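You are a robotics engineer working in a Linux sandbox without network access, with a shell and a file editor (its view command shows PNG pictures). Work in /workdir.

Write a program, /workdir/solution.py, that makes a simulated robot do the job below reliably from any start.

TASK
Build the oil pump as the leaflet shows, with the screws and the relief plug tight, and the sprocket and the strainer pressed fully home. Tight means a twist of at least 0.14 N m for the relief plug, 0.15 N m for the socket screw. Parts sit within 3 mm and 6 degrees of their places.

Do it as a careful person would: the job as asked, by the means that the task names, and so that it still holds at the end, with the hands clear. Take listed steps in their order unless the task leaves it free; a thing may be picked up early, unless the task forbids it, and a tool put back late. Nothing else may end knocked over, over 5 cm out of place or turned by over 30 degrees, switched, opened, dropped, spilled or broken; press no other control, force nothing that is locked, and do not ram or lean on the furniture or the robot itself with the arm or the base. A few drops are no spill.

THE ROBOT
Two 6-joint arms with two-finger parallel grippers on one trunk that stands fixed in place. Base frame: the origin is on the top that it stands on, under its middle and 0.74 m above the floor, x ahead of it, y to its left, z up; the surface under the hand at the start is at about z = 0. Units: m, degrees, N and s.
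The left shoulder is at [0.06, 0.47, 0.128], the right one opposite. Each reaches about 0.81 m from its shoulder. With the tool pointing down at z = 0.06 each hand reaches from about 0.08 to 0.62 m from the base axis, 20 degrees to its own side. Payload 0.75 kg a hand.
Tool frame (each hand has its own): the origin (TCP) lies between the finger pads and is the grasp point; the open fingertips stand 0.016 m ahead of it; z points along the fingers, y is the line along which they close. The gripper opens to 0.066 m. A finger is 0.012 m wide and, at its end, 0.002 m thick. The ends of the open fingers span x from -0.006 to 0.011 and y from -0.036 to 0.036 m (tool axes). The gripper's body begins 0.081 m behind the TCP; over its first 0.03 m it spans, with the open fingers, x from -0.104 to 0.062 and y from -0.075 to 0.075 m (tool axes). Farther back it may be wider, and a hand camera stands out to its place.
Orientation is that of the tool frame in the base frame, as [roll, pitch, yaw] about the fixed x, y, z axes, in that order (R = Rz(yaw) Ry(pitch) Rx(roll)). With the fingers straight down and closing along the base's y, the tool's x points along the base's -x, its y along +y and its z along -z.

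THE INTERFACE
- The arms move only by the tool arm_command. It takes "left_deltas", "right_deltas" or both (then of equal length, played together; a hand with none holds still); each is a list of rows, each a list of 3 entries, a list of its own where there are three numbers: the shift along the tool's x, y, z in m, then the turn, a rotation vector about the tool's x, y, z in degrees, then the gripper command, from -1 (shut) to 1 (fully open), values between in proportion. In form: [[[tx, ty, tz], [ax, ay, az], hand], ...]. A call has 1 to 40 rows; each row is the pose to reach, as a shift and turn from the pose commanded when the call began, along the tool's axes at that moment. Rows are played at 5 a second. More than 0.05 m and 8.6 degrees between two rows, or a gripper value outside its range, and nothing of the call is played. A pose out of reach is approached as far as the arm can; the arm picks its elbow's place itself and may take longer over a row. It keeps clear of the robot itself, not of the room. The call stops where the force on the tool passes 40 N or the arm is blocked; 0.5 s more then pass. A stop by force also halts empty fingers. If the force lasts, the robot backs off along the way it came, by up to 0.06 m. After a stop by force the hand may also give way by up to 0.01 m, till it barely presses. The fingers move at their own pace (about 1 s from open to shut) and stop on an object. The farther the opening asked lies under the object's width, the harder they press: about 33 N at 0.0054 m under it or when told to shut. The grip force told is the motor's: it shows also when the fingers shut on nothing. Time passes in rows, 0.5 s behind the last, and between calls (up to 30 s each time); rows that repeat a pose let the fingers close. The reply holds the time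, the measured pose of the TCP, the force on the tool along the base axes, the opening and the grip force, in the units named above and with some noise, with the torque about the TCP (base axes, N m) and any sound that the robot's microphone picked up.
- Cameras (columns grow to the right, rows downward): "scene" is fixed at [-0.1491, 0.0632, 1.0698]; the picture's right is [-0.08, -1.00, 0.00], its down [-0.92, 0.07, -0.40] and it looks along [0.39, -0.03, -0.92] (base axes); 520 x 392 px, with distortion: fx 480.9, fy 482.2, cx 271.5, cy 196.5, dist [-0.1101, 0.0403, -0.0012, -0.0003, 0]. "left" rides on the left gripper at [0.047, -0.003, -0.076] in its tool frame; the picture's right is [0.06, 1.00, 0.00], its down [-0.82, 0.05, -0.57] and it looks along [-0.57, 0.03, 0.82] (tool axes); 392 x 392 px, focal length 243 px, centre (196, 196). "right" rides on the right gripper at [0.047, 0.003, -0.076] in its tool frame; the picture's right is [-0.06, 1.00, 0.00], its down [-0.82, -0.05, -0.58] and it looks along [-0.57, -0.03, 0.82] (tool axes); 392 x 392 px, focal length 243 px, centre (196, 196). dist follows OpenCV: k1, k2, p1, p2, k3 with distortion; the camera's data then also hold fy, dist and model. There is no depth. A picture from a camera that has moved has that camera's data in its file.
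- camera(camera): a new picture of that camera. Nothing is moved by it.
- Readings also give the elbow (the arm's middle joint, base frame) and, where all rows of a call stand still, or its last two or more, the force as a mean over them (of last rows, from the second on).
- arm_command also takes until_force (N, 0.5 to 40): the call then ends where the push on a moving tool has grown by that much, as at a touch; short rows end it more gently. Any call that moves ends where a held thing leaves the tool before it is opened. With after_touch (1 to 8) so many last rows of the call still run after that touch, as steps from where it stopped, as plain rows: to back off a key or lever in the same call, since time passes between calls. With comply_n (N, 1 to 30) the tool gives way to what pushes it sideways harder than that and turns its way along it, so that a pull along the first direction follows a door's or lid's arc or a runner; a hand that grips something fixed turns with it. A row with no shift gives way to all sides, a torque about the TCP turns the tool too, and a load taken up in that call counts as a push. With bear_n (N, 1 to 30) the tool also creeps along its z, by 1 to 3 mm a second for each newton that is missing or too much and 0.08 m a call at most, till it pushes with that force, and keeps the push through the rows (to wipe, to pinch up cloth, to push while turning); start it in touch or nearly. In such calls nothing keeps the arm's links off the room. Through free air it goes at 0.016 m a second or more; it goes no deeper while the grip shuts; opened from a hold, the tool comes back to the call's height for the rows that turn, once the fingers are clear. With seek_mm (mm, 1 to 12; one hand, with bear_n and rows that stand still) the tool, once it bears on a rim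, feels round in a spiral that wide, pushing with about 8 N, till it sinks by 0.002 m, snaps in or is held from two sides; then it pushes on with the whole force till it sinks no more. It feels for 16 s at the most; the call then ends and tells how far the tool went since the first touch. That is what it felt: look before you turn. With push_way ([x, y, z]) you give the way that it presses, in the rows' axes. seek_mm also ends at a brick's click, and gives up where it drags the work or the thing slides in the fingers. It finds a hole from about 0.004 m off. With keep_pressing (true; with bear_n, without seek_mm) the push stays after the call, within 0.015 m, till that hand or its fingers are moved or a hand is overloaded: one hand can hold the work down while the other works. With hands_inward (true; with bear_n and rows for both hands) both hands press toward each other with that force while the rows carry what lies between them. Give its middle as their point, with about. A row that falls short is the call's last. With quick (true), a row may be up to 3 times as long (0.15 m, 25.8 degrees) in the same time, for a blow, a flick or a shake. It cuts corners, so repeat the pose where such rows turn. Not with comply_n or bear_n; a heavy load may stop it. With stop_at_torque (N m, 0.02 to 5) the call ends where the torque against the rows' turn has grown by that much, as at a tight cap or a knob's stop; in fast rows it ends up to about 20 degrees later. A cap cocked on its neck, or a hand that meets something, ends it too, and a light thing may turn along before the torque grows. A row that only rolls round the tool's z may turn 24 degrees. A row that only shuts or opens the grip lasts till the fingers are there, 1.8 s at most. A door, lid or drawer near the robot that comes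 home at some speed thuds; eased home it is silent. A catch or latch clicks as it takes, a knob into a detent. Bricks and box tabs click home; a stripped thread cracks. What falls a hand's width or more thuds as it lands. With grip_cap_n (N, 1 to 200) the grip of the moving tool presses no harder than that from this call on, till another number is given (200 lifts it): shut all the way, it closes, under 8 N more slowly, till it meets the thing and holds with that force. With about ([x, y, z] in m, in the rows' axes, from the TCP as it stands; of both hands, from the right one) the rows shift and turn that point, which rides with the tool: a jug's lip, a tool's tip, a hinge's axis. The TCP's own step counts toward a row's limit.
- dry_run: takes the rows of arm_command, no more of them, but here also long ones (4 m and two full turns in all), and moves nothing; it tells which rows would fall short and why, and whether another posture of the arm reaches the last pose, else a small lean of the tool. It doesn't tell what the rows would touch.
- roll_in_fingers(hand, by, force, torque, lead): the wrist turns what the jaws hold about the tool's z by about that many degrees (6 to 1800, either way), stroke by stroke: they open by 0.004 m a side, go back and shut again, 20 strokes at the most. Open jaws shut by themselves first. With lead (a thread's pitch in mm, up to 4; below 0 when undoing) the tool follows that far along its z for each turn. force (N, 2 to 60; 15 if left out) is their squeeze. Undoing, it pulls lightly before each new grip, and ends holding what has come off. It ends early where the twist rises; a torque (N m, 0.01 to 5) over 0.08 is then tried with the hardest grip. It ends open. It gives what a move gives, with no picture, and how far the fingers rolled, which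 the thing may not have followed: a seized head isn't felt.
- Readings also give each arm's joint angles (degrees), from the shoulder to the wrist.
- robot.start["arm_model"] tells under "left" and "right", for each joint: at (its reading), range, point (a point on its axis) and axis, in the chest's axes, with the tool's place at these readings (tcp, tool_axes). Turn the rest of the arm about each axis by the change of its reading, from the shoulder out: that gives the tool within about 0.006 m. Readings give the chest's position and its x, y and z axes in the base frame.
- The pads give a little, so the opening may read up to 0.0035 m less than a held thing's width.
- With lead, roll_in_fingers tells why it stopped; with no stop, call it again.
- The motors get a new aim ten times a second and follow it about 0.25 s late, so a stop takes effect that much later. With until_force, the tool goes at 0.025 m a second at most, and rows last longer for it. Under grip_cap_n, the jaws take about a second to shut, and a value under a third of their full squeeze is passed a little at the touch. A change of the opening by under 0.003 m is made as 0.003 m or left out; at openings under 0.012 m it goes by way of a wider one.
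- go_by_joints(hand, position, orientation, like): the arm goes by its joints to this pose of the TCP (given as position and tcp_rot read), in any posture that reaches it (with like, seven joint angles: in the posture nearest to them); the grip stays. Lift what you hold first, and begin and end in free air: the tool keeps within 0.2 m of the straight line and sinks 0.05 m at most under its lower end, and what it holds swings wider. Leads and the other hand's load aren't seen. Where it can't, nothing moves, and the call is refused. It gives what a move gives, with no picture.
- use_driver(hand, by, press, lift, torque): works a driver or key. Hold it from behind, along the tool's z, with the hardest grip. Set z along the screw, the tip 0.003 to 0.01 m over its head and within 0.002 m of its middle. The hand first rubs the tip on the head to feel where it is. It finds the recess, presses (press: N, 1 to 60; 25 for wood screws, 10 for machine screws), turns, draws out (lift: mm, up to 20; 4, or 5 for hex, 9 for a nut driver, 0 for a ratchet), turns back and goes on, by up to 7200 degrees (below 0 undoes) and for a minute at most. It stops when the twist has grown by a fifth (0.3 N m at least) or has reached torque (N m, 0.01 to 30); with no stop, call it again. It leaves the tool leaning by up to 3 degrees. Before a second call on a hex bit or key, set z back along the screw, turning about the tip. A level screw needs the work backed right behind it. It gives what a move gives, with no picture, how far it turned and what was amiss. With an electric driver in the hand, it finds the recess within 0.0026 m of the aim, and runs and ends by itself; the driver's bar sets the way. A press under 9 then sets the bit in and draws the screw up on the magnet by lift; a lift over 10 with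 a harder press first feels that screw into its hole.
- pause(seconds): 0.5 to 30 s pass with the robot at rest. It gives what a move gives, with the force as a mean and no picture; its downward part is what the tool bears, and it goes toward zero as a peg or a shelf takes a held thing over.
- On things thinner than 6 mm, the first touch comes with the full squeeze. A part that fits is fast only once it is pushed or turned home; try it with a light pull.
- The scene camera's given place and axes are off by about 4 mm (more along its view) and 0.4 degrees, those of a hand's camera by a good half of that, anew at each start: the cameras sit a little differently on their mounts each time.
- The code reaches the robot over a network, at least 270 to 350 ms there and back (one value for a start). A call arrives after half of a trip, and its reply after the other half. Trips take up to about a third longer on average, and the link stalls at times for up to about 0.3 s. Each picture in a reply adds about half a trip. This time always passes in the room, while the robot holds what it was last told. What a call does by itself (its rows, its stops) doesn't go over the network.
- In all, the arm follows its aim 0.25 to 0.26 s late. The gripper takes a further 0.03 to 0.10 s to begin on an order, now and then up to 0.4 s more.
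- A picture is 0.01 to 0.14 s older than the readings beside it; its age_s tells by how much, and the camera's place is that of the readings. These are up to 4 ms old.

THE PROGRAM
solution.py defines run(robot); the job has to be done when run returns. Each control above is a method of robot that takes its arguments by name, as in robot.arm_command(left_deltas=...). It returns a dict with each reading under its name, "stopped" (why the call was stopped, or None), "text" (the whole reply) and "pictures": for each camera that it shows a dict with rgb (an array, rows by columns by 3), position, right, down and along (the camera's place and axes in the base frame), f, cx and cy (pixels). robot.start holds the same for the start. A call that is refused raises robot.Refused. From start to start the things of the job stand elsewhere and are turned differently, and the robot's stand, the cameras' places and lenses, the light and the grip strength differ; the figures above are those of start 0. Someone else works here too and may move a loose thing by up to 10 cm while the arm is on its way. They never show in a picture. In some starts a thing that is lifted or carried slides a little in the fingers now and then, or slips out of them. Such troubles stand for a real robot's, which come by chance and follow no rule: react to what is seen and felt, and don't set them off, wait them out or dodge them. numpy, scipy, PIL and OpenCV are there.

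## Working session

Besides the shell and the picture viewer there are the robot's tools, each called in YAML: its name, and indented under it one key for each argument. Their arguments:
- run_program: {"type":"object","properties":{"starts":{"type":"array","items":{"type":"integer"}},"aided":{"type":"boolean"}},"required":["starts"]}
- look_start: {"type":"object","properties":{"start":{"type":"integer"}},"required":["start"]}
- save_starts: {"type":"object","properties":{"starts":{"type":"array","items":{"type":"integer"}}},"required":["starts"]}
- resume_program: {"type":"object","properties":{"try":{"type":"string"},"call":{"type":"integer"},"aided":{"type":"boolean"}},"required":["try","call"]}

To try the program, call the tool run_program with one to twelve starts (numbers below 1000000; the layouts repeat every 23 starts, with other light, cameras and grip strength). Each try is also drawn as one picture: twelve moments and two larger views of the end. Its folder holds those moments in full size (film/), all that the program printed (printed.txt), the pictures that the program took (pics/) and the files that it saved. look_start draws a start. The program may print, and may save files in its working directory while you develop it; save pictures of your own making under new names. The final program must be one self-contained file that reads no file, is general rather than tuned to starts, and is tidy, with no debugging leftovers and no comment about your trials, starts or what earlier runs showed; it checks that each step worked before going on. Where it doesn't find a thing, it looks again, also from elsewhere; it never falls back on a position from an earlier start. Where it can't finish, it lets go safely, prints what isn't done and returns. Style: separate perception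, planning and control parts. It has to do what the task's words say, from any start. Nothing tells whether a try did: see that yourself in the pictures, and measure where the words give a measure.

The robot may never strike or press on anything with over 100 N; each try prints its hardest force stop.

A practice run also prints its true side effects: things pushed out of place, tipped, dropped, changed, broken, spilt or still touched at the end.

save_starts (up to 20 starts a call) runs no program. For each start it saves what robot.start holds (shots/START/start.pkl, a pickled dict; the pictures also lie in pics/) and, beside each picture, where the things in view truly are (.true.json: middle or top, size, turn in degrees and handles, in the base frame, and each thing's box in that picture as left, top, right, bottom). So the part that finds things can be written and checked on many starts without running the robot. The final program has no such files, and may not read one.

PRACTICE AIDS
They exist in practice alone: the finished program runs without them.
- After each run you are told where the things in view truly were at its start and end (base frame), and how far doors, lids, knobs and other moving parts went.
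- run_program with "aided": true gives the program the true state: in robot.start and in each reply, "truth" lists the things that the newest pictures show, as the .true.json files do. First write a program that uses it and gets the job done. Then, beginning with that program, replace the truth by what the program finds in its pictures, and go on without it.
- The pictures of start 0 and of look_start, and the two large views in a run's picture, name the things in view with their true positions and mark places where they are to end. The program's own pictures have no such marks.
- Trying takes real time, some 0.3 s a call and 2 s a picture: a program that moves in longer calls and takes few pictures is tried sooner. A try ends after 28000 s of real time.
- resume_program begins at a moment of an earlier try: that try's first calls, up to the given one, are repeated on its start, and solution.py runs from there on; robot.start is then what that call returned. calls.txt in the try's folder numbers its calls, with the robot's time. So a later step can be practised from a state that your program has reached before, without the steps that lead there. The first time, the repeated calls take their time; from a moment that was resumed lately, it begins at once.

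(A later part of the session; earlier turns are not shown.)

```bash
cd /workdir && cat src/65_arm.py src/35_parts.py
```

```text
class Trouble(Exception):
    """A step has gone wrong in a way that another try may mend."""


class Friction:
    """Learns how far each joint's aim has to lead it: for its sag, and for a dry friction that grows with its load."""

    def __init__(self):
        self.states = np.array([[0.0] * 6, [0, -0.165, -0.15, -0.55, -0.45, 0],
                                [0.11, 0.14, 0.12, 0.13, 0.17, 0.12], [0, 0.105, 0.1, 0.3, 0.3, 0]]).T
        self.covariance = np.tile(np.diag([0.06, 0.03, 0.08, 0.025]) ** 2, (6, 1, 1))

    @staticmethod
    def causes(loads, ways):
        return np.c_[np.ones(6), loads, ways * np.ones(6), ways * np.abs(loads)]

    def lead(self, loads, ways):
        return (self.states * self.causes(loads, ways)).sum(1)

    def expect_change(self, spread):
        self.covariance[:, 0, 0] += spread ** 2

    def learn(self, lead, loads, moved):
        """A joint that has come to rest in free air trails its aim by all of these."""
        self.expect_change(0.015)
        causes = self.causes(loads, np.sign(moved))
        for joint in np.flatnonzero(np.abs(moved) > 0.6):
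            h, P = causes[joint], self.covariance[joint]
            miss = lead[joint] - h @ self.states[joint]
            variance = h @ P @ h + max(0.17, abs(miss) / 2) ** 2
            self.states[joint] += P @ h * miss / variance
            self.covariance[joint] = P - np.outer(P @ h, h @ P) / variance


class Arm:
    """Moves one arm to true poses, against the friction and the softness of its joints."""

    FULL_OPENING = 66.0
    SHOULDER = 1
    SCATTER = np.array([0.1, 0.1, 0.12, 0.1, 0.1, 0.1])
    STIFFNESS = np.radians([70, 245, 280, 62, 110, 10])

    def __init__(self, robot, side):
        self.robot, self.side, start = robot, side, robot.start
        chest = pose(np.array(start["chest position"]) * 1000, nearest_rotation(np.array(start["chest axes"]).T))
        self.chain = Chain(start["arm_model"][side], chest)
        self.calibration, self.friction = Calibration(self.chain), Friction()
        self.sounds = []
        self.note(start)
        self.aim, self.asked_opening = self.joints, self.FULL_OPENING

    def note(self, reply):
        """Takes in the readings of a reply; the reading of the tool's pose sharpens those of the joints."""
        def reading(name):
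            return np.array(reply[f"{self.side}_{name}"], float)

        self.read = pose(reading("position") * 1000, from_angles(*reading("tcp_rot")))
        joints = reading("joint angles")[Chain.JOINTS]
        J, miss = self.chain.jacobian(joints), difference(self.read, self.chain.place(joints)[0])
        self.joints = joints + np.linalg.solve(J.T @ J + 0.5 * np.eye(6), J.T @ miss)
        self.opening = float(reading("opening")) * 1000
        self.force = reading("ft_force")  #DEV
        self.sounds.append(str(reply.get("heard", "")))
        self.twist, self.reply = -reading("torque") @ self.read[:3, 2], reply

    def has_heard(self, sound):
        return any(sound in heard for heard in self.sounds)

    def tool(self):
        return self.calibration.predict(self.joints)[0]

    def aim_for(self, joints, ways=0):
        return joints + self.friction.lead(self.chain.gravity_loads(joints), ways)

    def relax(self):
        """Sets the aim to where the joints are, so that the arm pushes on nothing."""
        self.aim = self.aim_for(self.joints)
        T = self.chain.place(self.aim)[0]
        try:
            self.note(self.robot.go_by_joints(hand=self.side, position=(T[:3, 3] / 1000).tolist(),
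                                              orientation=to_angles(T[:3, :3]).tolist(),
                                              like=np.insert(self.aim, 2, 0.0).tolist()))
        except self.robot.Refused:
            self.note(self.robot.pause(seconds=0.5))

    def command(self, steps, **options):
        """Plays rows, given as poses from the commanded one; a call that is cut short leaves the arm relaxed."""
        grip = 2 * self.asked_opening / self.FULL_OPENING - 1
        rows = [[(shift / 1000).tolist(), turn.tolist(), grip] for shift, turn in steps]
        self.note(self.robot.arm_command(**{self.side + "_deltas": rows}, **options))
        self.stop = self.reply["stopped"]
        if not self.stop and "out of reach" in self.reply["text"]:
            self.stop = "a pose is out of its reach"
        if not self.stop and "bear_n" not in options and np.abs(self.aim - self.joints).max() > 8:
            self.stop = "it is far from its aim"
        dev_command(self, options)  #DEV
        if self.stop:
            self.relax()
        return not self.stop

    def play(self, aims, **options):
        """Commands these joint angles, one set to a row."""
        while aims:
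            back, steps = inverse(self.chain.place(self.aim)[0]), []
            for aim in aims[:40]:
                step = back @ self.chain.place(aim)[0]
                if np.abs(aim - self.aim).sum() > 170 and np.linalg.norm(rotation_vector(step[:3, :3])) > 140:
                    break
                steps.append((step[:3, 3], rotation_vector(step[:3, :3])))
            self.aim, aims = aims[len(steps) - 1], aims[len(steps):]
            if not self.command(steps, **options):
                raise Trouble(f"the {self.side} arm was stopped: {self.stop}")

    def rows_to(self, last, aim, stride):
        """Even steps from one aim to another, none longer than the stride or than a row may turn."""
        count = 1
        while True:
            aims = np.linspace(last, aim, count + 1)
            poses = [self.chain.place(a)[0] for a in aims]
            steps = np.array([difference(b, a) for a, b in zip(poses, poses[1:])]).reshape(-1, 2, 3)
            over = max((np.linalg.norm(steps, axis=2) / (stride, 7.5)).max(), np.abs(aims[1] - aims[0]).max() / 12)
            if over <= 1:
                return list(aims[1:])
            count = int(np.ceil(count * over))

    def follow(self, *legs, stride=40.0, free=True, extra=0.0):
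        """Goes along legs, each a list of joint readings; it takes up the joints' slack first and rests after each."""
        aims, here = [self.aim], self.joints
        for leg in legs:
            for index, there in enumerate(leg):
                moved = there - here
                ways = np.clip(moved / 0.05, -1, 1)
                if index == 0 and np.abs(moved).max() > 1:
                    aims += self.rows_to(aims[-1], self.aim_for(here, ways), 40.0)
                aims += self.rows_to(aims[-1], self.aim_for(there, ways) + ways * extra, stride)
                here = there
            aims += aims[-1:] * 2
        self.play(aims[1:] + [self.aim_for(here)])
        if free:
            self.friction.learn(aims[-1] - self.joints, self.chain.gravity_loads(self.joints), moved)
            if np.abs(self.joints - here).max() > 1.2:
                log("    off its aim", self.joints - here)  #DEV
                self.relax()

    def admits(self, tool, opening):
        """Asks the robot whether it lets the fingers, so far open, come to a true pose and a little nearer its foot."""
        outward = (tool[:3, 3] - self.chain.points[1]) * (1, 1, 0)
        if np.linalg.norm(outward) > 230:
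            return True
        high = self.chain.reach(shifted(tool, 60 * UP + 40 * unit(outward)), ease=0)
        goal = None if high is None else self.calibration.joints_for(shifted(tool, -4 * unit(outward)), high)
        if goal is None:
            return False
        if abs(self.asked_opening - opening) > 1:
            self.grip(opening)
        back = inverse(self.chain.place(self.aim)[0])
        steps = [back @ self.chain.place(aim)[0] for aim in (*np.linspace(self.aim, high, 7)[1:], goal)]
        rows = [[(step[:3, 3] / 1000).tolist(), rotation_vector(step[:3, :3]).tolist(), 1] for step in steps]
        log("    dry", to_angles(tool[:3, :3]), self.robot.dry_run(**{self.side + "_deltas": rows})["text"][:110])  #DEV
        return f"{len(rows)} (row" not in self.robot.dry_run(**{self.side + "_deltas": rows})["text"]

    def straight(self, start, end, near):
        """Joint readings along a straight line between true poses, or None if it leaves the arm's reach."""
        path = []
        for T in between(start, end, int(np.linalg.norm(end[:3, 3] - start[:3, 3]) / 25) + 1):
            near = self.calibration.joints_for(T, near)
            if near is None:
                return None
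            path.append(near)
        return path

    def move(self, target, stride=12.0, free=True):
        """Goes straight to a true pose nearby."""
        path = self.straight(self.tool(), target, self.joints)
        if path is None:
            raise Trouble(f"the {self.side} arm can't reach")
        self.follow(path, stride=stride, free=free)

    def grip(self, opening, **options):
        self.asked_opening = min(opening, self.FULL_OPENING)
        self.play([self.aim] * 2, **options)

    def dip_way(self, point):
        """How a point of the tool moves for each mm that the shoulder alone raises it, and the turn for that."""
        motion = lever(self.tool()[:3, :3] @ point)[:3] @ self.chain.jacobian(self.joints)[:, self.SHOULDER]
        return motion / motion[2], np.eye(6)[self.SHOULDER] / motion[2]

    def dip(self, point, depth):
        """Lowers a point of the tool by the shoulder alone, which leaves no sideways scatter; a stop just ends it."""
        with contextlib.suppress(Trouble):
            self.follow([self.joints - depth * self.dip_way(point)[1]], stride=4.0, free=False)

    def correction(self, miss, point, tolerance):
        """The change of joints that best makes up for a miss at a point of the tool, moving few of them."""
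        J = lever(self.tool()[:3, :3] @ point) @ self.chain.jacobian(self.joints) / tolerance[:, None]
        miss, options = miss / tolerance, []
        for used in list(itertools.product((0, 1), repeat=6))[1:]:
            change = np.linalg.lstsq(J * used, miss, rcond=None)[0] * used
            options.append((np.sum((J @ change - miss) ** 2) + 0.5 * np.sum((J * self.SCATTER * used) ** 2), change))
        return min(options, key=lambda option: option[0])[1]

    def line_up(self, target, point, heights, sideways, turn=0.6, tries=8):
        """Brings a point of the tool to where a dip of the shoulder takes it to its place in the target pose.

        It ends between the two heights over that place, and gives the miss that is left.
        """
        tolerance, extra = np.array([sideways, sideways, 0.8, 0.6, 0.6, turn]), np.zeros(6)
        for attempt in range(tries + 1):
            tool, way = self.tool(), self.dip_way(point)[0]
            miss = np.r_[apply(target, point) - apply(tool, point), difference(target, tool)[3:]]
            inside = heights[0] <= -miss[2] <= heights[1]
            miss[:3] += way * (-miss[2] if inside else np.mean(heights))
            near = np.hypot(*miss[:2]) < sideways * (1 + 0.5 * attempt / tries)
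            if attempt == tries or (inside and near and (np.abs(miss[3:]) < 1.5 * tolerance[3:]).all()):
                log("    line_up", attempt, miss)  #DEV
                return np.linalg.norm(miss[:3])
            before, change = self.joints, self.correction(miss, point, tolerance)
            self.follow([before + change], free=False, extra=extra)
            DEV.setdefault('lu', []).append((self.side, attempt, before, change, extra, self.joints, miss))  #DEV
            short = np.abs(change) - (self.joints - before) * np.sign(change)
            extra = np.where(change == 0, extra, (extra + 0.5 * short.clip(-0.25, 0.25)).clip(-0.3, 0.6))

    def press(self, target, force, point):
        """Goes on to a true pose with a push straight down; each joint is led by as much as it will give."""
        goal = self.calibration.joints_for(target, self.joints)
        J = lever(target[:3, :3] @ point)[:3] @ self.chain.jacobian(goal)
        give = np.degrees(J.T @ (-force * UP)) / 1000 / self.STIFFNESS
        aim = self.aim_for(goal, 0.5 * np.clip((goal - self.joints) / 0.3, -1, 1)) + give
        self.play(self.rows_to(self.aim, aim, 5.0) + [aim] * 3)
        dev_press(self, give)  #DEV

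    def press_on(self, target, force, point):
        """Presses toward a true pose a few mm at a time, for as long as the tool gets on and nothing snaps."""
        while True:
            before = self.tool()[2, 3]
            left = max(0, before - 4 - target[2, 3])
            self.press(shifted(target, UP * left), force, point)
            if left == 0 or self.tool()[2, 3] > before - 2 or self.has_heard("snap"):
                return

    def sink(self, target):
        """Goes down to a true pose in short moves, for as long as the tool gets on."""
        while True:
            left = max(0, self.tool()[2, 3] - 13 - target[2, 3])
            self.move(shifted(target, UP * left), 4.0, free=False)
            if left == 0 or self.tool()[2, 3] > target[2, 3] + left + 6:
                return

    def ease(self):
        """Takes a push back by degrees."""
        self.play(self.rows_to(self.aim, self.aim_for(self.joints), 10.0))

    def bear(self, force, seek=None, turns=(0.0, 0.0)):
        """Pushes straight down, feeling round for a hole or turning about the upright if asked; then relaxes."""
        down = -self.tool()[2, :3]
        options = {"bear_n": force, **({"seek_mm": seek} if seek else {})}
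        if down[2] < 0.999:
            options["push_way"] = down.tolist()
        if self.command([(np.zeros(3), down * turn) for turn in turns], **options):
            self.relax()

    def roll(self, angle, step=22.0, **options):
        """Turns the wrist alone, clockwise as seen from behind; tells whether it went all the way."""
        count = int(np.ceil(abs(angle) / step))
        self.aim = self.aim + angle * self.chain.clockwise
        turns = np.r_[np.arange(1, count + 1), count] / count * angle
        return self.command([(np.zeros(3), UP * turn) for turn in turns], **options)


# ---------------------------------------------------------------------------------------------------------
# The parts in the leaflet's order, and how each is held and fitted
# ---------------------------------------------------------------------------------------------------------

COVER_TOP, SHAFT_TOP, DOWEL_TOP = BODY_TOP + 9.2, 106.0, 65.3
SEATED, LOOSE, HELD, PLACED, STUCK = "in its seat", "upright on the bench", "held", "in its place", "stuck over its place"
LOST, ASTRAY = "out of sight", "lying any way"


@dataclass(eq=False)
class Part:
    """Heights are those of the part's foot over the bench; the hold is a point of the part, for the fingertips."""

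    name: str
    shape: Shape
    seat: tuple               # its tray, and x, y, z and turn in that; None for a part that lies loose
    hold: tuple
    width: float              # between the fingers
    place: tuple              # x and y on the body
    mouths: tuple             # where it enters a hole or meets a pin, from the top down
    let_go: float
    home: float
    pressed_at: tuple = None  # the opening of the fingers that press it home, and the height where they end
    push: float = 0.0         # N, for a press fit
    snaps: bool = False
    squeeze: float = 200.0    # N, at most
    grasp_period: float = 0   # the fingers close along its x, or multiples of this from it; 0 for any way
    period: float = 0         # the turns in which it fits; 0 for any
    symmetry: float = 0       # the turn after which it looks the same; 0 if it is round
    lead: float = 0.0         # of its thread
    turned_at: float = 0.0    # the height on it of the fingertips that turn it
    tight: float = 0.0        # N m
    rests: tuple = (0, 90)    # the tilts at which it may lie on a level place
    reversible: bool = False  # both of its ends are alike
    groove: float = 0.0       # the height of a groove, where only that tells its ends apart
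    waists: tuple = ()        # the heights at which it may be taken to be stood up, the best first

    def __post_init__(self):
        self.where = SEATED if self.seat else LOOSE
        self.pose = self.information = None
        self.height = self.shape.corners()[:, 2].max()
        self.sinks = self.pressed_at is not None and self.pressed_at[1] > self.home + self.height + 2
        self.leeway = 0.8 if self.snaps else 1.8
        self.middle = UP * self.height / 2
        self.waists = [UP * height for height in self.waists] or [self.middle]
        self.failed_holds = []


def list_parts():
    parts = [
        Part("idler pin", pin_shape(), ("left", 45, -25, 4), (0, 0, 29), 12, IDLER_AT, (POCKET_FLOOR,), 16, 14, (0, 51),
             reversible=True, waists=(18.5, 28, 9)),
        Part("drive gear", drive_gear_shape(), ("left", 45, 30, 4, -90), (0, 0, 72), 12, SHAFT_AT,
             (BODY_TOP - 13, POCKET_FLOOR), 16, 14, (0, SHAFT_TOP), symmetry=40, waists=(49, 62, 76)),
        Part("idler gear", idler_gear_shape(), None, (0, 0, 17), 36, IDLER_AT, (BODY_TOP,), 36.5, POCKET_FLOOR,
             (16, BODY_TOP), grasp_period=20, period=40, symmetry=40, reversible=True)]
    for number, (seat, place) in enumerate(zip((-48, -8), DOWELS_AT), 1):
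        parts.append(Part(f"dowel {number}", dowel_shape(), ("left", seat, -30, 4), (0, 0, 17.5), 8, place,
                          (BODY_TOP,), 41.3, 41.3, (0, DOWEL_TOP), push=27, reversible=True))
    parts += [
        Part("relief piston", piston_shape(), ("right", 20, 36, 4), (0, 0, 17), 14, RELIEF_AT, (COLLAR_TOP,), 49, 14,
             (0, COLLAR_TOP), rests=(0, 90, 180), groove=6.6),
        Part("relief spring", spring_shape(), ("right", 20, 0, 4), (0, 0, 16), 12, RELIEF_AT, (COLLAR_TOP,), 50, 36,
             (0, COLLAR_TOP), squeeze=10, reversible=True),
        Part("relief plug", plug_shape(), ("right", -30, -38, 9, -60), (0, 0, 11), 24, RELIEF_AT, (COLLAR_TOP,), 62, 58,
             grasp_period=60, symmetry=60, lead=1.35, turned_at=11, tight=0.14, rests=(0, 90, 47, 180), waists=(13,)),
        Part("cover", cover_shape(), None, (*SHAFT_AT, 14), 27.5, (0, 0), (SHAFT_TOP, DOWEL_TOP), BODY_TOP + 0.5,
             BODY_TOP, (16, BODY_TOP + 26.7), grasp_period=180, period=360, symmetry=360, rests=(0,))]
    for number, (seat, place) in enumerate(zip(((-48, 36), (-14, 36), (-48, 0), (-14, 0)), SCREWS_AT), 1):
        parts.append(Part(f"screw {number}", screw_shape(), ("right", *seat, 4), (0, 0, 21.5), 13, place,
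                          (COVER_TOP, BODY_TOP), BODY_TOP - 2, 42, lead=1.25, turned_at=23.5, tight=0.15,
                          rests=(0, 81, 180), waists=(24,)))
    return parts + [
        Part("shaft seal", seal_shape(), None, (0, 0, 2.5), 24, SHAFT_AT, (SHAFT_TOP,), 79.4, 79.4, (16, 88.4), push=27,
             reversible=True),
        Part("sprocket", sprocket_shape(), None, (0, 0, 8), 25.6, SHAFT_AT, (SHAFT_TOP,), 89.3, 89.3, (16, 107.3),
             push=35, snaps=True, symmetry=20, rests=(0, 180)),
        Part("strainer", strainer_shape(), ("left", -45, 30, 4), (0, 0, 69), 50, STRAINER_AT, (BODY_TOP,), 38, 38,
             (24, 118), push=35, snaps=True, rests=(0, 76, 180), waists=(74,))]
```

```bash
cd /workdir && awk '$1>=1030 && $1<=1100' runs/062_start105/log.txt | cut -c1-200; echo ------; awk '$1>=915 && $1<=990' runs/062_start126/log.txt | cut -c1-200
```

```text
1030   2047   pressed 13 79.4 [ 0.38  0.25 19.3   0.43 -0.04 -0.08] F [ 0.  -0.5 17.3] open 23.0
1034   2054   pressed 18 79.4 [ 0.49 -0.55 -0.5  -0.22  0.04 -0.03] F [-0.2  0.4 17.5] open 23.0
1038   2060   look#142 (0.72, 548) [ 0.21  0.03  0.18  0.03  0.   -0.  ] 
1038   2060   measured shaft seal [(1.0, -0.6), (1.0, 0.1), (1.0, 1.0), (0.83, 2.5), (0.17, 4.8), (0.0, 14.1), (0.0, 24.0), (0.0, 28.0)] true-believed [-0.15  0.26  0.7 ] yaw 140.0 (-120.0) tilt 1 z [
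1038   2060     route 1 1.8
1039   2066     route 1 1.8
1042   2072   look#143 (0.75, 480) [-0.25 -0.19 -0.13 -0.05  0.01 -0.01] 
1043   2075     line_up 0 [ 0.17 -0.52  0.    0.13  0.03  0.02]
1045   2078   tips 6 [ 0.32  0.24  0.8   0.08 -0.   -0.04] F [ 0.5 -0.3  9.9] False
1046   2080   tips 14 [ 0.21  0.34  0.81  0.07 -0.02 -0.01] F [ 0.6 -1.4 16.1] False
1047   2082   tips 22 [ 0.11  0.15  0.21 -0.04  0.02 -0.03] F [-0.7  2.5 23.1] False
1048   2084   tips 27 [ 0.21  0.15  0.21 -0.04  0.01 -0.03] F [-0.5  2.6 27.9] False
1050   2088 OVER shaft seal 0.21
1050   2088 CHECKPOINT 22 fit the shaft seal call 1050
1050   2088 TROUBLE the sprocket can't be taken ['fit', 'fetch', 'plan']
1052   2095     route 1 6.55
1054   2100     route 1 1.52
1056   2106   look#144 (0.86, 424) [-0.5  -0.38  0.24  0.01  0.27 -0.08] 
1056   2106   scan sprocket [0.24, 0.15, 0.12] [160.44  98.58] true-believed [ 211.32 -405.92   -0.08] yaw -85.0 (1.5) tilt 0 z [0.0, 0.018]
1056   2106     route 3 1.19
1058   2112   look#145 None [0. 0. 0. 0. 0. 0.] 
1058   2112   scan sprocket [0.24, 0.12, 0.11] [-126.95    3.95] true-believed [ 499.12 -312.53   -0.14] yaw -85.0 (-10.1) tilt 0 z [0.0, 0.018]
1058   2112     route 1 1.2
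1059   2118     route 1 2.72
1061   2122   look#146 (0.89, 55) [ 0.28  0.58  0.09 -0.01 -0.04  0.19] 
1061   2122   scan sprocket [0.2, 0.18, 0.12] [  9.74 377.12] true-believed [ 360.82 -685.11    0.08] yaw -85.0 (6.9) tilt 0 z [0.0, 0.018]
1061   2122     route 1 1.95
1064   2130   look#147 (0.93, 301) [ 0.12 -0.36 -0.11  0.2  -0.07  0.28] 
1064   2130   scan sprocket [0.22, 0.18, 0.18] [281.64 505.41] true-believed [  88.36 -812.22    0.09] yaw -85.0 (-4.5) tilt 0 z [0.0, 0.018]
1064   2130     route 4 2.15
1065   2136     route 1 2.03
1067   2140   look#148 (0.87, 136) [-0.36 -0.09  0.21 -0.1  -0.02  0.03] 
1067   2140   scan sprocket [0.2, 0.1, 0.08] [70.75 10.55] true-believed [ 301.39 -318.27   -0.11] yaw -85.0 (5.7) tilt 0 z [0.0, 0.018]
1067   2140     route 1 2.08
1068   2145     route 1 4.08
1070   2149   look#149 (0.79, 809) [ 0.01  0.4  -0.28 -0.05 -0.16 -0.09] 
1070   2149   scan sprocket [0.19, 0.09, 0.08] [349.99  67.19] true-believed [  21.91 -373.7    -0.04] yaw -85.0 (-6.6) tilt 0 z [0.0, 0.018]
1070   2149     route 7 4.02
1072   2155   look#150 (0.98, 55) [ 0.07 -0.07  0.04  0.01 -0.05 -0.04] 
1072   2155   scan sprocket [0.15, 0.1, 0.07] [193.96 383.95] true-believed [ 176.57 -691.14    0.1 ] yaw -85.0 (-7.6) tilt 0 z [0.0, 0.018]
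1072   2155     route 1 1.84
1074   2160   look#151 (0.85, 167) [-0.14 -0.32  0.15  0.01  0.19  0.1 ] 
1074   2160   scan sprocket [0.13, 0.13, 0.11] [399.75 199.6 ] true-believed [ -28.42 -505.91    0.03] yaw -85.0 (-0.5) tilt 0 z [0.0, 0.018]
1074   2160     route 3 1.45
1076   2166   look#152 (1.0, 33) [ 0.06  0.01  0.02  0.03 -0.01 -0.06] 
1076   2166   scan sprocket [0.37, 0.25, 0.22] [ 86.76 -91.79] true-believed [ 285.82 -215.87   -0.14] yaw -85.0 (3.3) tilt 0 z [0.0, 0.018]
1076   2166     route 1 1.87
1077   2171     route 1 3.02
1079   2174   look#153 (0.84, 43) [-0.04 -0.39 -0.03 -0.02 -0.02 -0.  ] 
1079   2174   scan sprocket [0.87, 0.24, 0.15] [ 373.39 -308.38] true-believed [ 0.13  1.95 -0.18] yaw -85.0 (-5.0) tilt 0 z [0.0, 0.018]
1079   2174 sprocket right cost 11.99 tool [ 180.    -24.03 -154.79] turn 255.0 tilt 0.0
1079   2174     route 1 1.23
1081   2178   look#154 None [0. 0. 0. 0. 0. 0.] 
1081   2178   scan sprocket [0.78, 0.19, 0.11] [ 373.88 -307.86] true-believed [-0.36  1.44 -0.25] yaw -85.0 (-4.8) tilt 0 z [0.0, 0.018]
1083   2181   look#155 (0.61, 62) [-0.02 -0.01  0.31 -0.01 -0.02 -0.  ] 
1083   2181       sprocket 0.61 62 [-0.05 -0.28 -0.02 -0.   -0.   -0.03] z -0.02 true-believed [-0.31  1.72 -0.22] yaw -85.0 (-4.8) tilt 0 z [0.0, 0.018]
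1083   2181     line_up 0 [ 1.9  -0.14  0.    0.17 -0.28 -0.03]
1084   2184     line_up 0 [ 0.22 -0.35  0.    0.1  -0.17 -0.01]
1085   2185   gripped sprocket 25.2 moved [-0.04 -0.02  0.09  0.04  0.    0.09]
1088   2191     route 4 1.25
1090   2197   look#156 (0.82, 499) [-0.04 -0.36  0.15 -0.11 -0.03  0.05] true-believed [-0.17 -0.5   0.32] yaw 175.0 (-104.9) tilt 0 z [0.128, 0.147]
1090   2197   grasp#157 0.5 44 [ 0.18  0.    0.1  -0.14 -0.66  0.08]
1092   2200   look#158 (0.78, 473) [-0.08  0.19 -0.02  0.07 -0.01  0.01] true-believed [-0.45  0.06 -0.25] yaw 175.0 (-105.1) tilt 1 z [0.106, 0.125]
1092   2200   grasp#159 0.51 45 [ 0.03  0.02 -0.01  0.07 -0.68 -0.07]
1099   2213     line_up 7 [-0.13  0.01  0.   -0.51 -0.35 -0.89]
1100   2216   dipped 106.0 [-0.09 -1.19 -8.37 -0.61  0.95  0.8 ] F [-2.1 -3.3 -5.5] open 25.2
------
 917   1735   look#130 (0.82, 490) [ 0.46  0.05  0.53 -0.27  0.17  0.02] true-believed [-0.48 -0.16 -2.56] yaw -119.0 (0.1) tilt 1 z [0.129, 0.138]
 917   1735   grasp#131 0.67 12 [-0.25 -0.01  0.32 -0.01  0.29 -0.  ]
 919   1738   look#132 (0.77, 428) [ 0.16  0.1  -0.01 -0.02  0.03 -0.01] true-believed [-0.2   0.5  -2.44] yaw -120.0 (-0.2) tilt 1 z [0.107, 0.116]
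 919   1738   grasp#133 0.61 11 [-0.31  0.01  0.21  0.    0.2   0.  ]
 924   1747     line_up 5 [-0.05  0.17  0.   -0.08 -0.23 -0.49]
 925   1749   dipped 106.0 [ 0.12  0.11 -0.15 -0.19  0.34  0.42] F [ 0.2 -2.8 -0.3] open 22.7
 926   1757     ! right {'bear_n': 6, 'seek_mm': 3, 'push_way': [-0.23314505632938204, -0.007960210009276896, 0.9724093879461354]} stopped in row 2 (right hand): it sank and bears again, or is held fr
 927   1758   sought 106.0 [ 0.34 -0.06 -1.56  0.02  0.28  0.21] F [-0.5 -5.1 -3.4] open 22.7
 929   1760   look#134 (0.75, 408) [ 0.02 -0.02  0.01 -0.02  0.02 -0.  ] true-believed [-0.99 -0.04 -1.84] yaw -119.0 (0.0) tilt 1 z [0.103, 0.112]
 929   1760   grasp#135 0.72 13 [-0.28  0.    0.24 -0.01  0.22 -0.  ]
 934   1769     line_up 5 [ 0.32  0.2   0.   -0.31 -0.2  -2.5 ]
 935   1771   dipped 106.0 [-0.21  0.06 -0.02  0.19  0.24  2.55] F [-0.8 -0.3  1.4] open 22.7
 936   1785     ! right {'bear_n': 6, 'seek_mm': 3, 'push_way': [-0.23497832074371375, -0.0014080026765277119, 0.9719995917226133]} stopped in row 2 (right hand): it sank and bears again, or is held f
 937   1786   sought 106.0 [ 0.49 -0.96 -4.02  0.62  0.26  2.16] F [ 0.3  9.  -0.2] open 22.7
 939   1788   look#136 (0.74, 391) [ 0.08  0.02 -0.09 -0.01 -0.   -0.01] true-believed [-0.14 -0.28 -1.84] yaw -119.0 (0.1) tilt 1 z [0.1, 0.109]
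 939   1788   grasp#137 0.67 12 [-0.26  0.01  0.18  0.01  0.15  0.  ]
 947   1803     line_up 8 [-0.32  1.05  5.73  0.05 -1.21 -2.3 ]
 955   1817     line_up 8 [-0.09  1.09  4.63  0.09 -0.38 -1.45]
 963   1831     line_up 8 [-0.19  0.96  4.31 -0.09 -1.29 -2.81]
 964   1833   dipped 106.0 [ 0.27 -0.29 -1.82  0.34  1.12  2.96] F [1.6 9.2 5.2] open 22.7
 965   1835   dipped again 106.0 [ 0.31 -0.34 -1.93  0.52  1.03  2.98] F [0.9 0.7 0.7] open 22.7
 966   1853     ! right {'bear_n': 6, 'seek_mm': 3, 'push_way': [-0.22182309972621422, 0.0048538998693174375, 0.9750748443498642]} None the right tool went since the first touch: [0.0002, -0.0003, -0.
 967   1854   sought 106.0 [ 0.7  -0.31 -5.73  1.41  0.85  1.73] F [ 0.6  3.7 -0.7] open 22.7
 968   1856   lowered 79.4 [ 0.86  0.55 20.7   1.17 -0.46  0.19] F [-1.  -7.4  3.5] open 22.7
 969   1858   pressed 4 79.4 [ 0.7   0.1  20.6   0.68 -0.34 -0.01] F [ 0.1 -7.6  2.7] open 22.7
 970   1860   pressed 8 79.4 [ 0.76  0.07 20.6   0.55 -0.24 -0.03] F [ 0.1 -4.3  9.6] open 22.7
 972   1863   pressed 13 79.4 [ 0.54 -0.17 16.51  0.06  0.11 -0.16] F [ 0.1  3.7 15.3] open 22.7
 976   1870   pressed 18 79.4 [ 0.56 -0.36  1.88  0.3   0.2  -0.14] F [ 1.8  8.2 18.9] open 22.7
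 977   1872   pressed 22 79.4 [ 0.56 -0.38  1.78  0.25  0.19 -0.15] F [ 1.3 -0.1 24.5] open 22.7
 981   1878   look#138 (0.73, 499) [ 0.06 -0.28  0.1   0.05  0.02  0.05] 
 981   1878   measured shaft seal [(1.0, -1.0), (0.93, -0.3), (0.9, 0.6), (0.67, 1.9), (0.17, 14.8), (0.07, 19.5), (0.07, 23.5), (0.07, 27.8)] true-believed [0.28 0.28 1.12] yaw -119.0 (-0.1) tilt 0 z
 981   1878     route 18 0.95
 983   1887     route 1 1.8
 986   1893   look#139 (0.73, 458) [-0.07  0.21  0.13 -0.01  0.03  0.06] 
 987   1896     line_up 0 [ 0.04 -0.45  0.    0.3  -0.08 -0.13]
 989   1899   tips 6 [ 0.45  0.13  0.14 -0.04  0.17  0.19] F [ 0.8 -0.7  8.4] False
 990   1901   tips 14 [ 0.55  0.13  0.15 -0.04  0.15  0.12] F [ 0.6 -1.7 13.4] False
```

```bash
cd /workdir && cat src/58_planner.py
```

```text
# ---------------------------------------------------------------------------------------------------------
# Planning: grasps and routes that keep clear of everything
# ---------------------------------------------------------------------------------------------------------

SPARE_OPENING = 14.0


@dataclass
class Plan:
    """How to hold a part, and either its turn against the body as it is fitted or its tilt as it is set down."""

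    cost: float
    hold: np.ndarray = None
    width: float = 0.0
    spare: float = SPARE_OPENING
    turn: float = None
    tilt: float = 0.0

    def __lt__(self, other):
        return self.cost < other.cost


class Planner:
    """Chooses how one arm holds things and which way it goes."""

    PITCHES = (0, -14, 14, -24, 24, -33, 33)

    def __init__(self, arm, bench):
        self.arm, self.bench = arm, bench

    def room(self, *without):
        return Room([t for t in self.bench.obstacles() if t not in without])

    def beside_shoulder(self, radius, bearing, height):
        """An upright pose at a bearing from the shoulder, counted outward from straight ahead."""
        shoulder = self.arm.chain.points[1]
        bearing *= np.sign(shoulder[1])
        return pose(shoulder * (1, 1, 0) + radius * heading(bearing) + UP * height, pointing_down(bearing))

    def outward_to(self, point):
        return (point - self.arm.chain.points[1]) * (1, 1, 0)

    def bearing_of(self, point):
        outward = self.outward_to(point)
        return np.degrees(np.arctan2(outward[1], outward[0]))

    def joints_at(self, tool):
        """Joint readings for a true pose."""
        joints = self.arm.chain.reach(tool, ease=0)
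        joints = None if joints is None else self.arm.calibration.joints_for(tool, joints)
        if joints is None or not self.arm.chain.allows(joints, 1):
            raise Trouble(f"the {self.arm.side} arm can't reach")
        return joints

    def cost(self, room, tool, points, rise=50.0, margin=1.5):
        """How awkward it is to come down to this pose from so high over it; infinite if it can't be done."""
        joints = self.arm.chain.reach(tool)
        if joints is None or abs(joints[5]) > 160 or self.arm.chain.reach(shifted(tool, UP * rise)) is None:
            return np.inf
        gaps = room.gaps(apply(tool, points), margin + 0.1 * (16 - points[:, 2]).clip(0, 110))
        if tool[2, 2] > -0.93:
            gaps = np.r_[gaps, room.gaps(self.arm.chain.forearm(joints), np.full(5, 50.0)) - 0.45]
        if gaps.min() < 0.3:
            return np.inf
        stretch, bent = max(0, 55 - joints[2]) / 25, max(0, 45 - joints[4]) / 15
        return 4 * np.sum(np.maximum(0, 1.6 - gaps) ** 2) + stretch ** 2 + bent ** 2 + (joints[5] / 200) ** 4

    def best(self, room, tools, opening, rise=50.0):
        """The cost and the index of the least awkward of these poses."""
        points = gripper_points(opening)
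        costs = [self.cost(room, tool, points, rise) for tool in tools]
        return min(costs), int(np.argmin(costs))

    def distrust(self, part, hold):
        """A cost for holds like those that have failed with this arm."""
        return sum(3.0 for side, failed in part.failed_holds
                   if side == self.arm.side and np.linalg.norm(difference(hold, failed)[3:]) < 20)

    @staticmethod
    def holds(point, pitch, period=0):
        """Poses of the tool all round a part's axis, leaning from it by the pitch, with the fingertips at a point."""
        axes = [pointing_down(yaw, pitch) for yaw in np.arange(90, 450, period or 15)]
        return [pose(point - R @ FINGERTIP, R) for R in axes]

    def fitting(self, part):
        """The best plan for taking an upright part straight to its place."""
        room, bench, plans = self.room(part), self.bench, [Plan(np.inf)]
        fitting, height = bench.fitting_turn(part), max(part.let_go, BODY_TOP + 2 - part.hold[2])
        points = gripper_points(part.width + SPARE_OPENING)
        for pitch in self.PITCHES:
            leaning = (abs(pitch) / 14) ** 2 * (4 if part.push else 1) + (pitch > 0)
            if leaning > min(plans).cost:
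                break
            holds = self.holds(part.hold, pitch, part.grasp_period)
            picks = np.array([self.cost(room, part.pose @ hold, points) + self.distrust(part, hold) for hold in holds])
            allowed = (k for k in np.argsort(picks)
                       if np.isfinite(picks[k]) and self.arm.admits(part.pose @ holds[k], part.width + SPARE_OPENING))
            for index in itertools.islice(allowed, 2 if part.period else 1):
                turns = fitting + np.arange(0, 360, part.period or 15)
                tools = [bench.place_of(part, height, turn) @ holds[index] for turn in turns]
                cost, best = self.best(room, tools, part.width + 6, part.mouths[0] + 25 - height)
                cost += self.unsteadiness(shifted(tools[best], UP * (part.mouths[0] - height)))
                plans.append(Plan(leaning + picks[index] + cost, holds[index], part.width, turn=turns[best]))
        return min(plans)

    def unsteadiness(self, tool):
        """A cost for a nearly straight elbow, with which the arm can't be moved finely."""
        joints = self.arm.chain.reach(tool, ease=0)
        return np.inf if joints is None else (max(0, 43 - joints[2]) / 4) ** 2

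    def kinds_of_hold(self, part):
        """Sets of holds with their width and cost, one for each lean against the part's axis.

        An upright part may also be held off its middle, away from the arm's foot, and one that lies by its ends.
        """
        if tilt_of(part.pose) < 30:
            aside = part.hold + 0.14 * part.width * unit(self.outward_to(part.pose[:3, 3])) @ part.pose[:3, :3]
            period = part.grasp_period if part.grasp_period > 30 else 10
            return ([(self.holds(part.hold, pitch, part.grasp_period), part.width, 0) for pitch in self.PITCHES + (-45, 45)]
                    + [(self.holds(aside, pitch, period), 0.93 * part.width, 10) for pitch in (-33, -45)])
        kinds = [(self.holds(waist, pitch), part.width, 5 * rank)
                 for rank, waist in enumerate(part.waists) for pitch in range(-169, 181, 13)]
        if part.height < 50:
            kinds.append(([hold @ flat_pose(0, 0, 0, turn) for hold in self.holds(part.middle, 90) for turn in (90, -90)],
                          part.height, 0))
        return [([hold @ pose(UP * depth) for hold in holds for depth in (5, 3, 1)], *rest) for holds, *rest in kinds]

    def picks(self, part):
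        """The best plan of each kind for taking a part as it lies; the fingertips may graze what it lies on."""
        room, level = self.room(part), 0.4 if tilt_of(part.pose) < 30 else 0.2
        cramped = np.linalg.norm(self.outward_to(part.pose[:3, 3])) < 160
        for holds, width, least in self.kinds_of_hold(part):
            plans = [Plan(np.inf)]
            for spare, risk in ((SPARE_OPENING, least), (6, least + 3)):
                points = gripper_points(width + spare)
                for hold in holds if cramped or min(plans).cost > risk + 3 else ():
                    tool = shifted(part.pose @ hold, UP * 1.5)
                    if tool[2, 2] < -0.55 and abs(tool[2, 1]) < level:
                        shallow = 0.2 * (apply(tool, FINGERTIP) - apply(part.pose, apply(hold, FINGERTIP) * UP))[2] + 1
                        cost = risk + 2 * (1 + tool[2, 2]) + min(max(shallow, 0), 1.5) + self.distrust(part, hold)
                        plans.append(Plan(cost + self.cost(room, tool, points, margin=0.6), hold, width, spare))
            allowed = (plan for plan in sorted(plans)[:8]
                       if np.isfinite(plan.cost) and self.arm.admits(part.pose @ plan.hold, width + plan.spare))
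            yield from itertools.islice(allowed, 1)

    def rescue(self, part):
        """The best plan for setting a part down on a free spot: upright if that can be done, else so that it can next."""
        picks, tilt, plans = sorted(self.picks(part)), tilt_of(part.pose), [Plan(np.inf)]
        settled = tilt < 30 or np.abs(np.array(part.rests) - tilt).min() < 3
        goals = [(0, 0.0), (180, 0.0)][:1 + part.reversible] if settled else []
        for goal, detour in goals + [(rest, 12.0) for rest in part.rests[1:2] if rest < 180]:
            for pick in picks:
                if pick.cost + detour < min(plans).cost:
                    cost = self.free_spot(part, inverse(pick.hold), pick.width, goal)[0]
                    plans.append(replace(pick, cost=pick.cost + detour + cost, tilt=goal))
        return min(plans)

    def free_spots(self, room, radius):
        """Points of the bench within easy reach with so much room round them."""
        ring = np.c_[np.vstack([arc(0, 0, r, count=24) for r in (0, radius / 2, radius)]), np.full(72, 2.5)]
        spots = [self.beside_shoulder(*place, 0)[:3, 3] for place in itertools.product((230, 290, 350), range(-105, 1, 15))]
        return [spot_at for spot_at in spots if room.gaps(spot_at + ring, np.ones(72)).min() > 1]

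    def free_spot(self, part, grasp, width, tilt):
        """The cost and the tool's pose for setting a held part down on the bench, at a tilt, clear of everything."""
        room, options, points = self.room(part), [(np.inf, None)], gripper_points(width + SPARE_OPENING)
        across = grasp[int(abs(grasp[1, 2]) < 0.7)]
        spin = flat_pose(0, 0, 0, 90 - np.degrees(np.arctan2(across[1], across[0])))
        rests = [resting(part.shape, lean, turn) @ spin for lean in {tilt, -tilt % 360} for turn in range(0, 360, 30)]
        rests = [rest for rest in rests if (rest @ inverse(grasp))[2, 2] < -0.55]
        rightings = [inverse(spin) @ hold for hold in self.holds(part.waists[0], 52)[6::12]] if tilt % 180 else []
        if not rests:
            return options[0]
        for spot_at in self.free_spots(room, 35 + np.abs(apply(rests[0], part.shape.corners())[:, :2]).max()):
            away = np.linalg.norm(spot_at - self.bench.body.pose[:3, 3]) / 150
            for rest in (shifted(rest, spot_at + 2 * UP) for rest in rests):
                cost = away + self.cost(room, rest @ inverse(grasp), points, margin=0.6)
                if rightings and np.isfinite(cost):
                    cost += min(self.cost(room, rest @ hold, points, margin=0.6) for hold in rightings)
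                options.append((cost, shifted(rest, -2 * UP) @ inverse(grasp)))
        return min(options, key=lambda option: option[0])

    def upright_over(self, point, opening, *without):
        """The least awkward pose with the fingertips straight down at a point."""
        tools = [pose(point + FINGERTIP, pointing_down(yaw)) for yaw in range(0, 360, 15)]
        return tools[self.best(self.room(*without), tools, opening)[1]]

    def stroke(self, part, point, opening):
        """The upright pose from which the wrist can turn farthest round a part, and how far that is."""
        chain, room, points = self.arm.chain, self.room(part), gripper_points(opening)
        uprights = (pose(point + FINGERTIP, pointing_down(yaw)) for yaw in (0, 120))
        middle = next((T for T in uprights if chain.reach(T) is not None), None)
        if middle is None:
            raise Trouble(f"the {self.arm.side} arm can't reach the {part.name}")
        angles = np.arange(-165, 166, 5) - chain.reach(middle) @ chain.clockwise
        tools = [middle @ flat_pose(0, 0, 0, angle) for angle in angles]
        margins = 0.8 + 0.0003 * (16 - points[:, 2]).clip(0, 130) ** 2
        free = [room.gaps(apply(tool, points), margins).min() > 1 for tool in tools]
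        log("    stroke", "".join(".#"[not f] for f in free))  #DEV
        runs = [list(run) for is_free, run in itertools.groupby(range(len(free)), free.__getitem__) if is_free]
        longest = max(runs, key=len, default=[0])
        return tools[longest[0]], angles[longest[-1]] - angles[longest[0]]

    def view(self, point, mount, distance, yaw):
        """A pose from which the camera shows a point from this distance, facing about the given way."""
        room, points, options = self.room(), gripper_points(Arm.FULL_OPENING), []
        turns = (0, 20, -20, 40, -40, 65, -65, 90, -90, 120, -120, 150, -150)
        for turn, pitch in itertools.product(turns, (0, 12, -12, 24, -24, -36)):
            axes = pointing_down(yaw + turn, pitch)
            camera = pose(R=axes) @ mount
            tool = pose(point - unit(camera[:3, :3] @ (0, -0.15, 1)) * distance - camera[:3, 3], axes)
            options.append((self.cost(room, tool, points, 10, 25) + (turn / 40) ** 2 + (pitch / 20) ** 2, tool))
        cost, tool = min(options, key=lambda option: option[0])
        return tool if np.isfinite(cost) else None

    def column(self, tool, joints):
        """Heights and joint readings straight up from a true pose, as far as the arm reaches."""
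        column = [(tool[2, 3], joints)]
        for height in np.arange(tool[2, 3] + 22, 300, 22):
            joints = self.arm.calibration.joints_for(shifted(tool, UP * (height - tool[2, 3])), joints)
            if joints is None or joints[2] < 28 or not self.arm.chain.allows(joints):
                break
            column.append((height, joints))
        return column

    def drawn_in(self, joints, radius, level):
        """The joint readings with the tool no farther out from the shoulder than the radius, and at least so high."""
        chain = self.arm.chain
        tool = chain.place(joints)[0]
        outward = self.outward_to(tool[:3, 3])
        shift = unit(outward) * min(0, radius - np.linalg.norm(outward)) + UP * max(0, level - tool[2, 3])
        near = chain.solve(shifted(tool, shift), joints)
        return joints if near is None or not chain.allows(near) else near

    def route(self, goal, load):
        """Legs of joint readings to a true pose: up, across and down, with the points of a load in the tool's frame."""
        arm, room, last, options = self.arm, self.room(), self.joints_at(goal), []
        points = np.vstack([gripper_points(arm.FULL_OPENING)[::3], load])
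        columns = self.column(arm.tool(), arm.joints), self.column(goal, last)
        for level, radius in itertools.product((0, 110, 150, 190, 230, 280), (None, 400, 300)):
            rising, sinking = ([q for k, (z, q) in enumerate(column) if k == 0 or z < level + 11] for column in columns)
            across = [self.drawn_in(q[-1], radius, level) for q in (rising, sinking) if radius] + sinking[-1:]
            options.append((self.least_gap(room, rising[-1:] + across, points), [rising[1:], across, sinking[-2::-1]]))
            if options[-1][0] >= 1:
                break
        gap, legs = max(options, key=lambda option: option[0])
        log("    route", len(options), round(gap, 2))  #DEV
        if gap < 0.3:
            raise Trouble(f"the {arm.side} arm finds no free way")
        return [leg for leg in legs if leg]

    def least_gap(self, room, path, points):
        """The least gap on a way through the joints, in multiples of what is wanted."""
        least, chain = np.inf, self.arm.chain
        margins = np.r_[np.where(points[:, 2] > -60, 16.0, 22.0), [55.0] * 5]
        for here, there in zip(path, path[1:]):
            for joints in np.linspace(here, there, int(np.abs((there - here) * (1, 1, 1, 0.4, 0.5, 0.3)).max() / 2.5) + 2):
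                gripper = apply(self.arm.calibration.predict(joints)[0], points)
                least = min(least, room.gaps(np.vstack([gripper, chain.forearm(joints)]), margins, 20).min())
        return least
```

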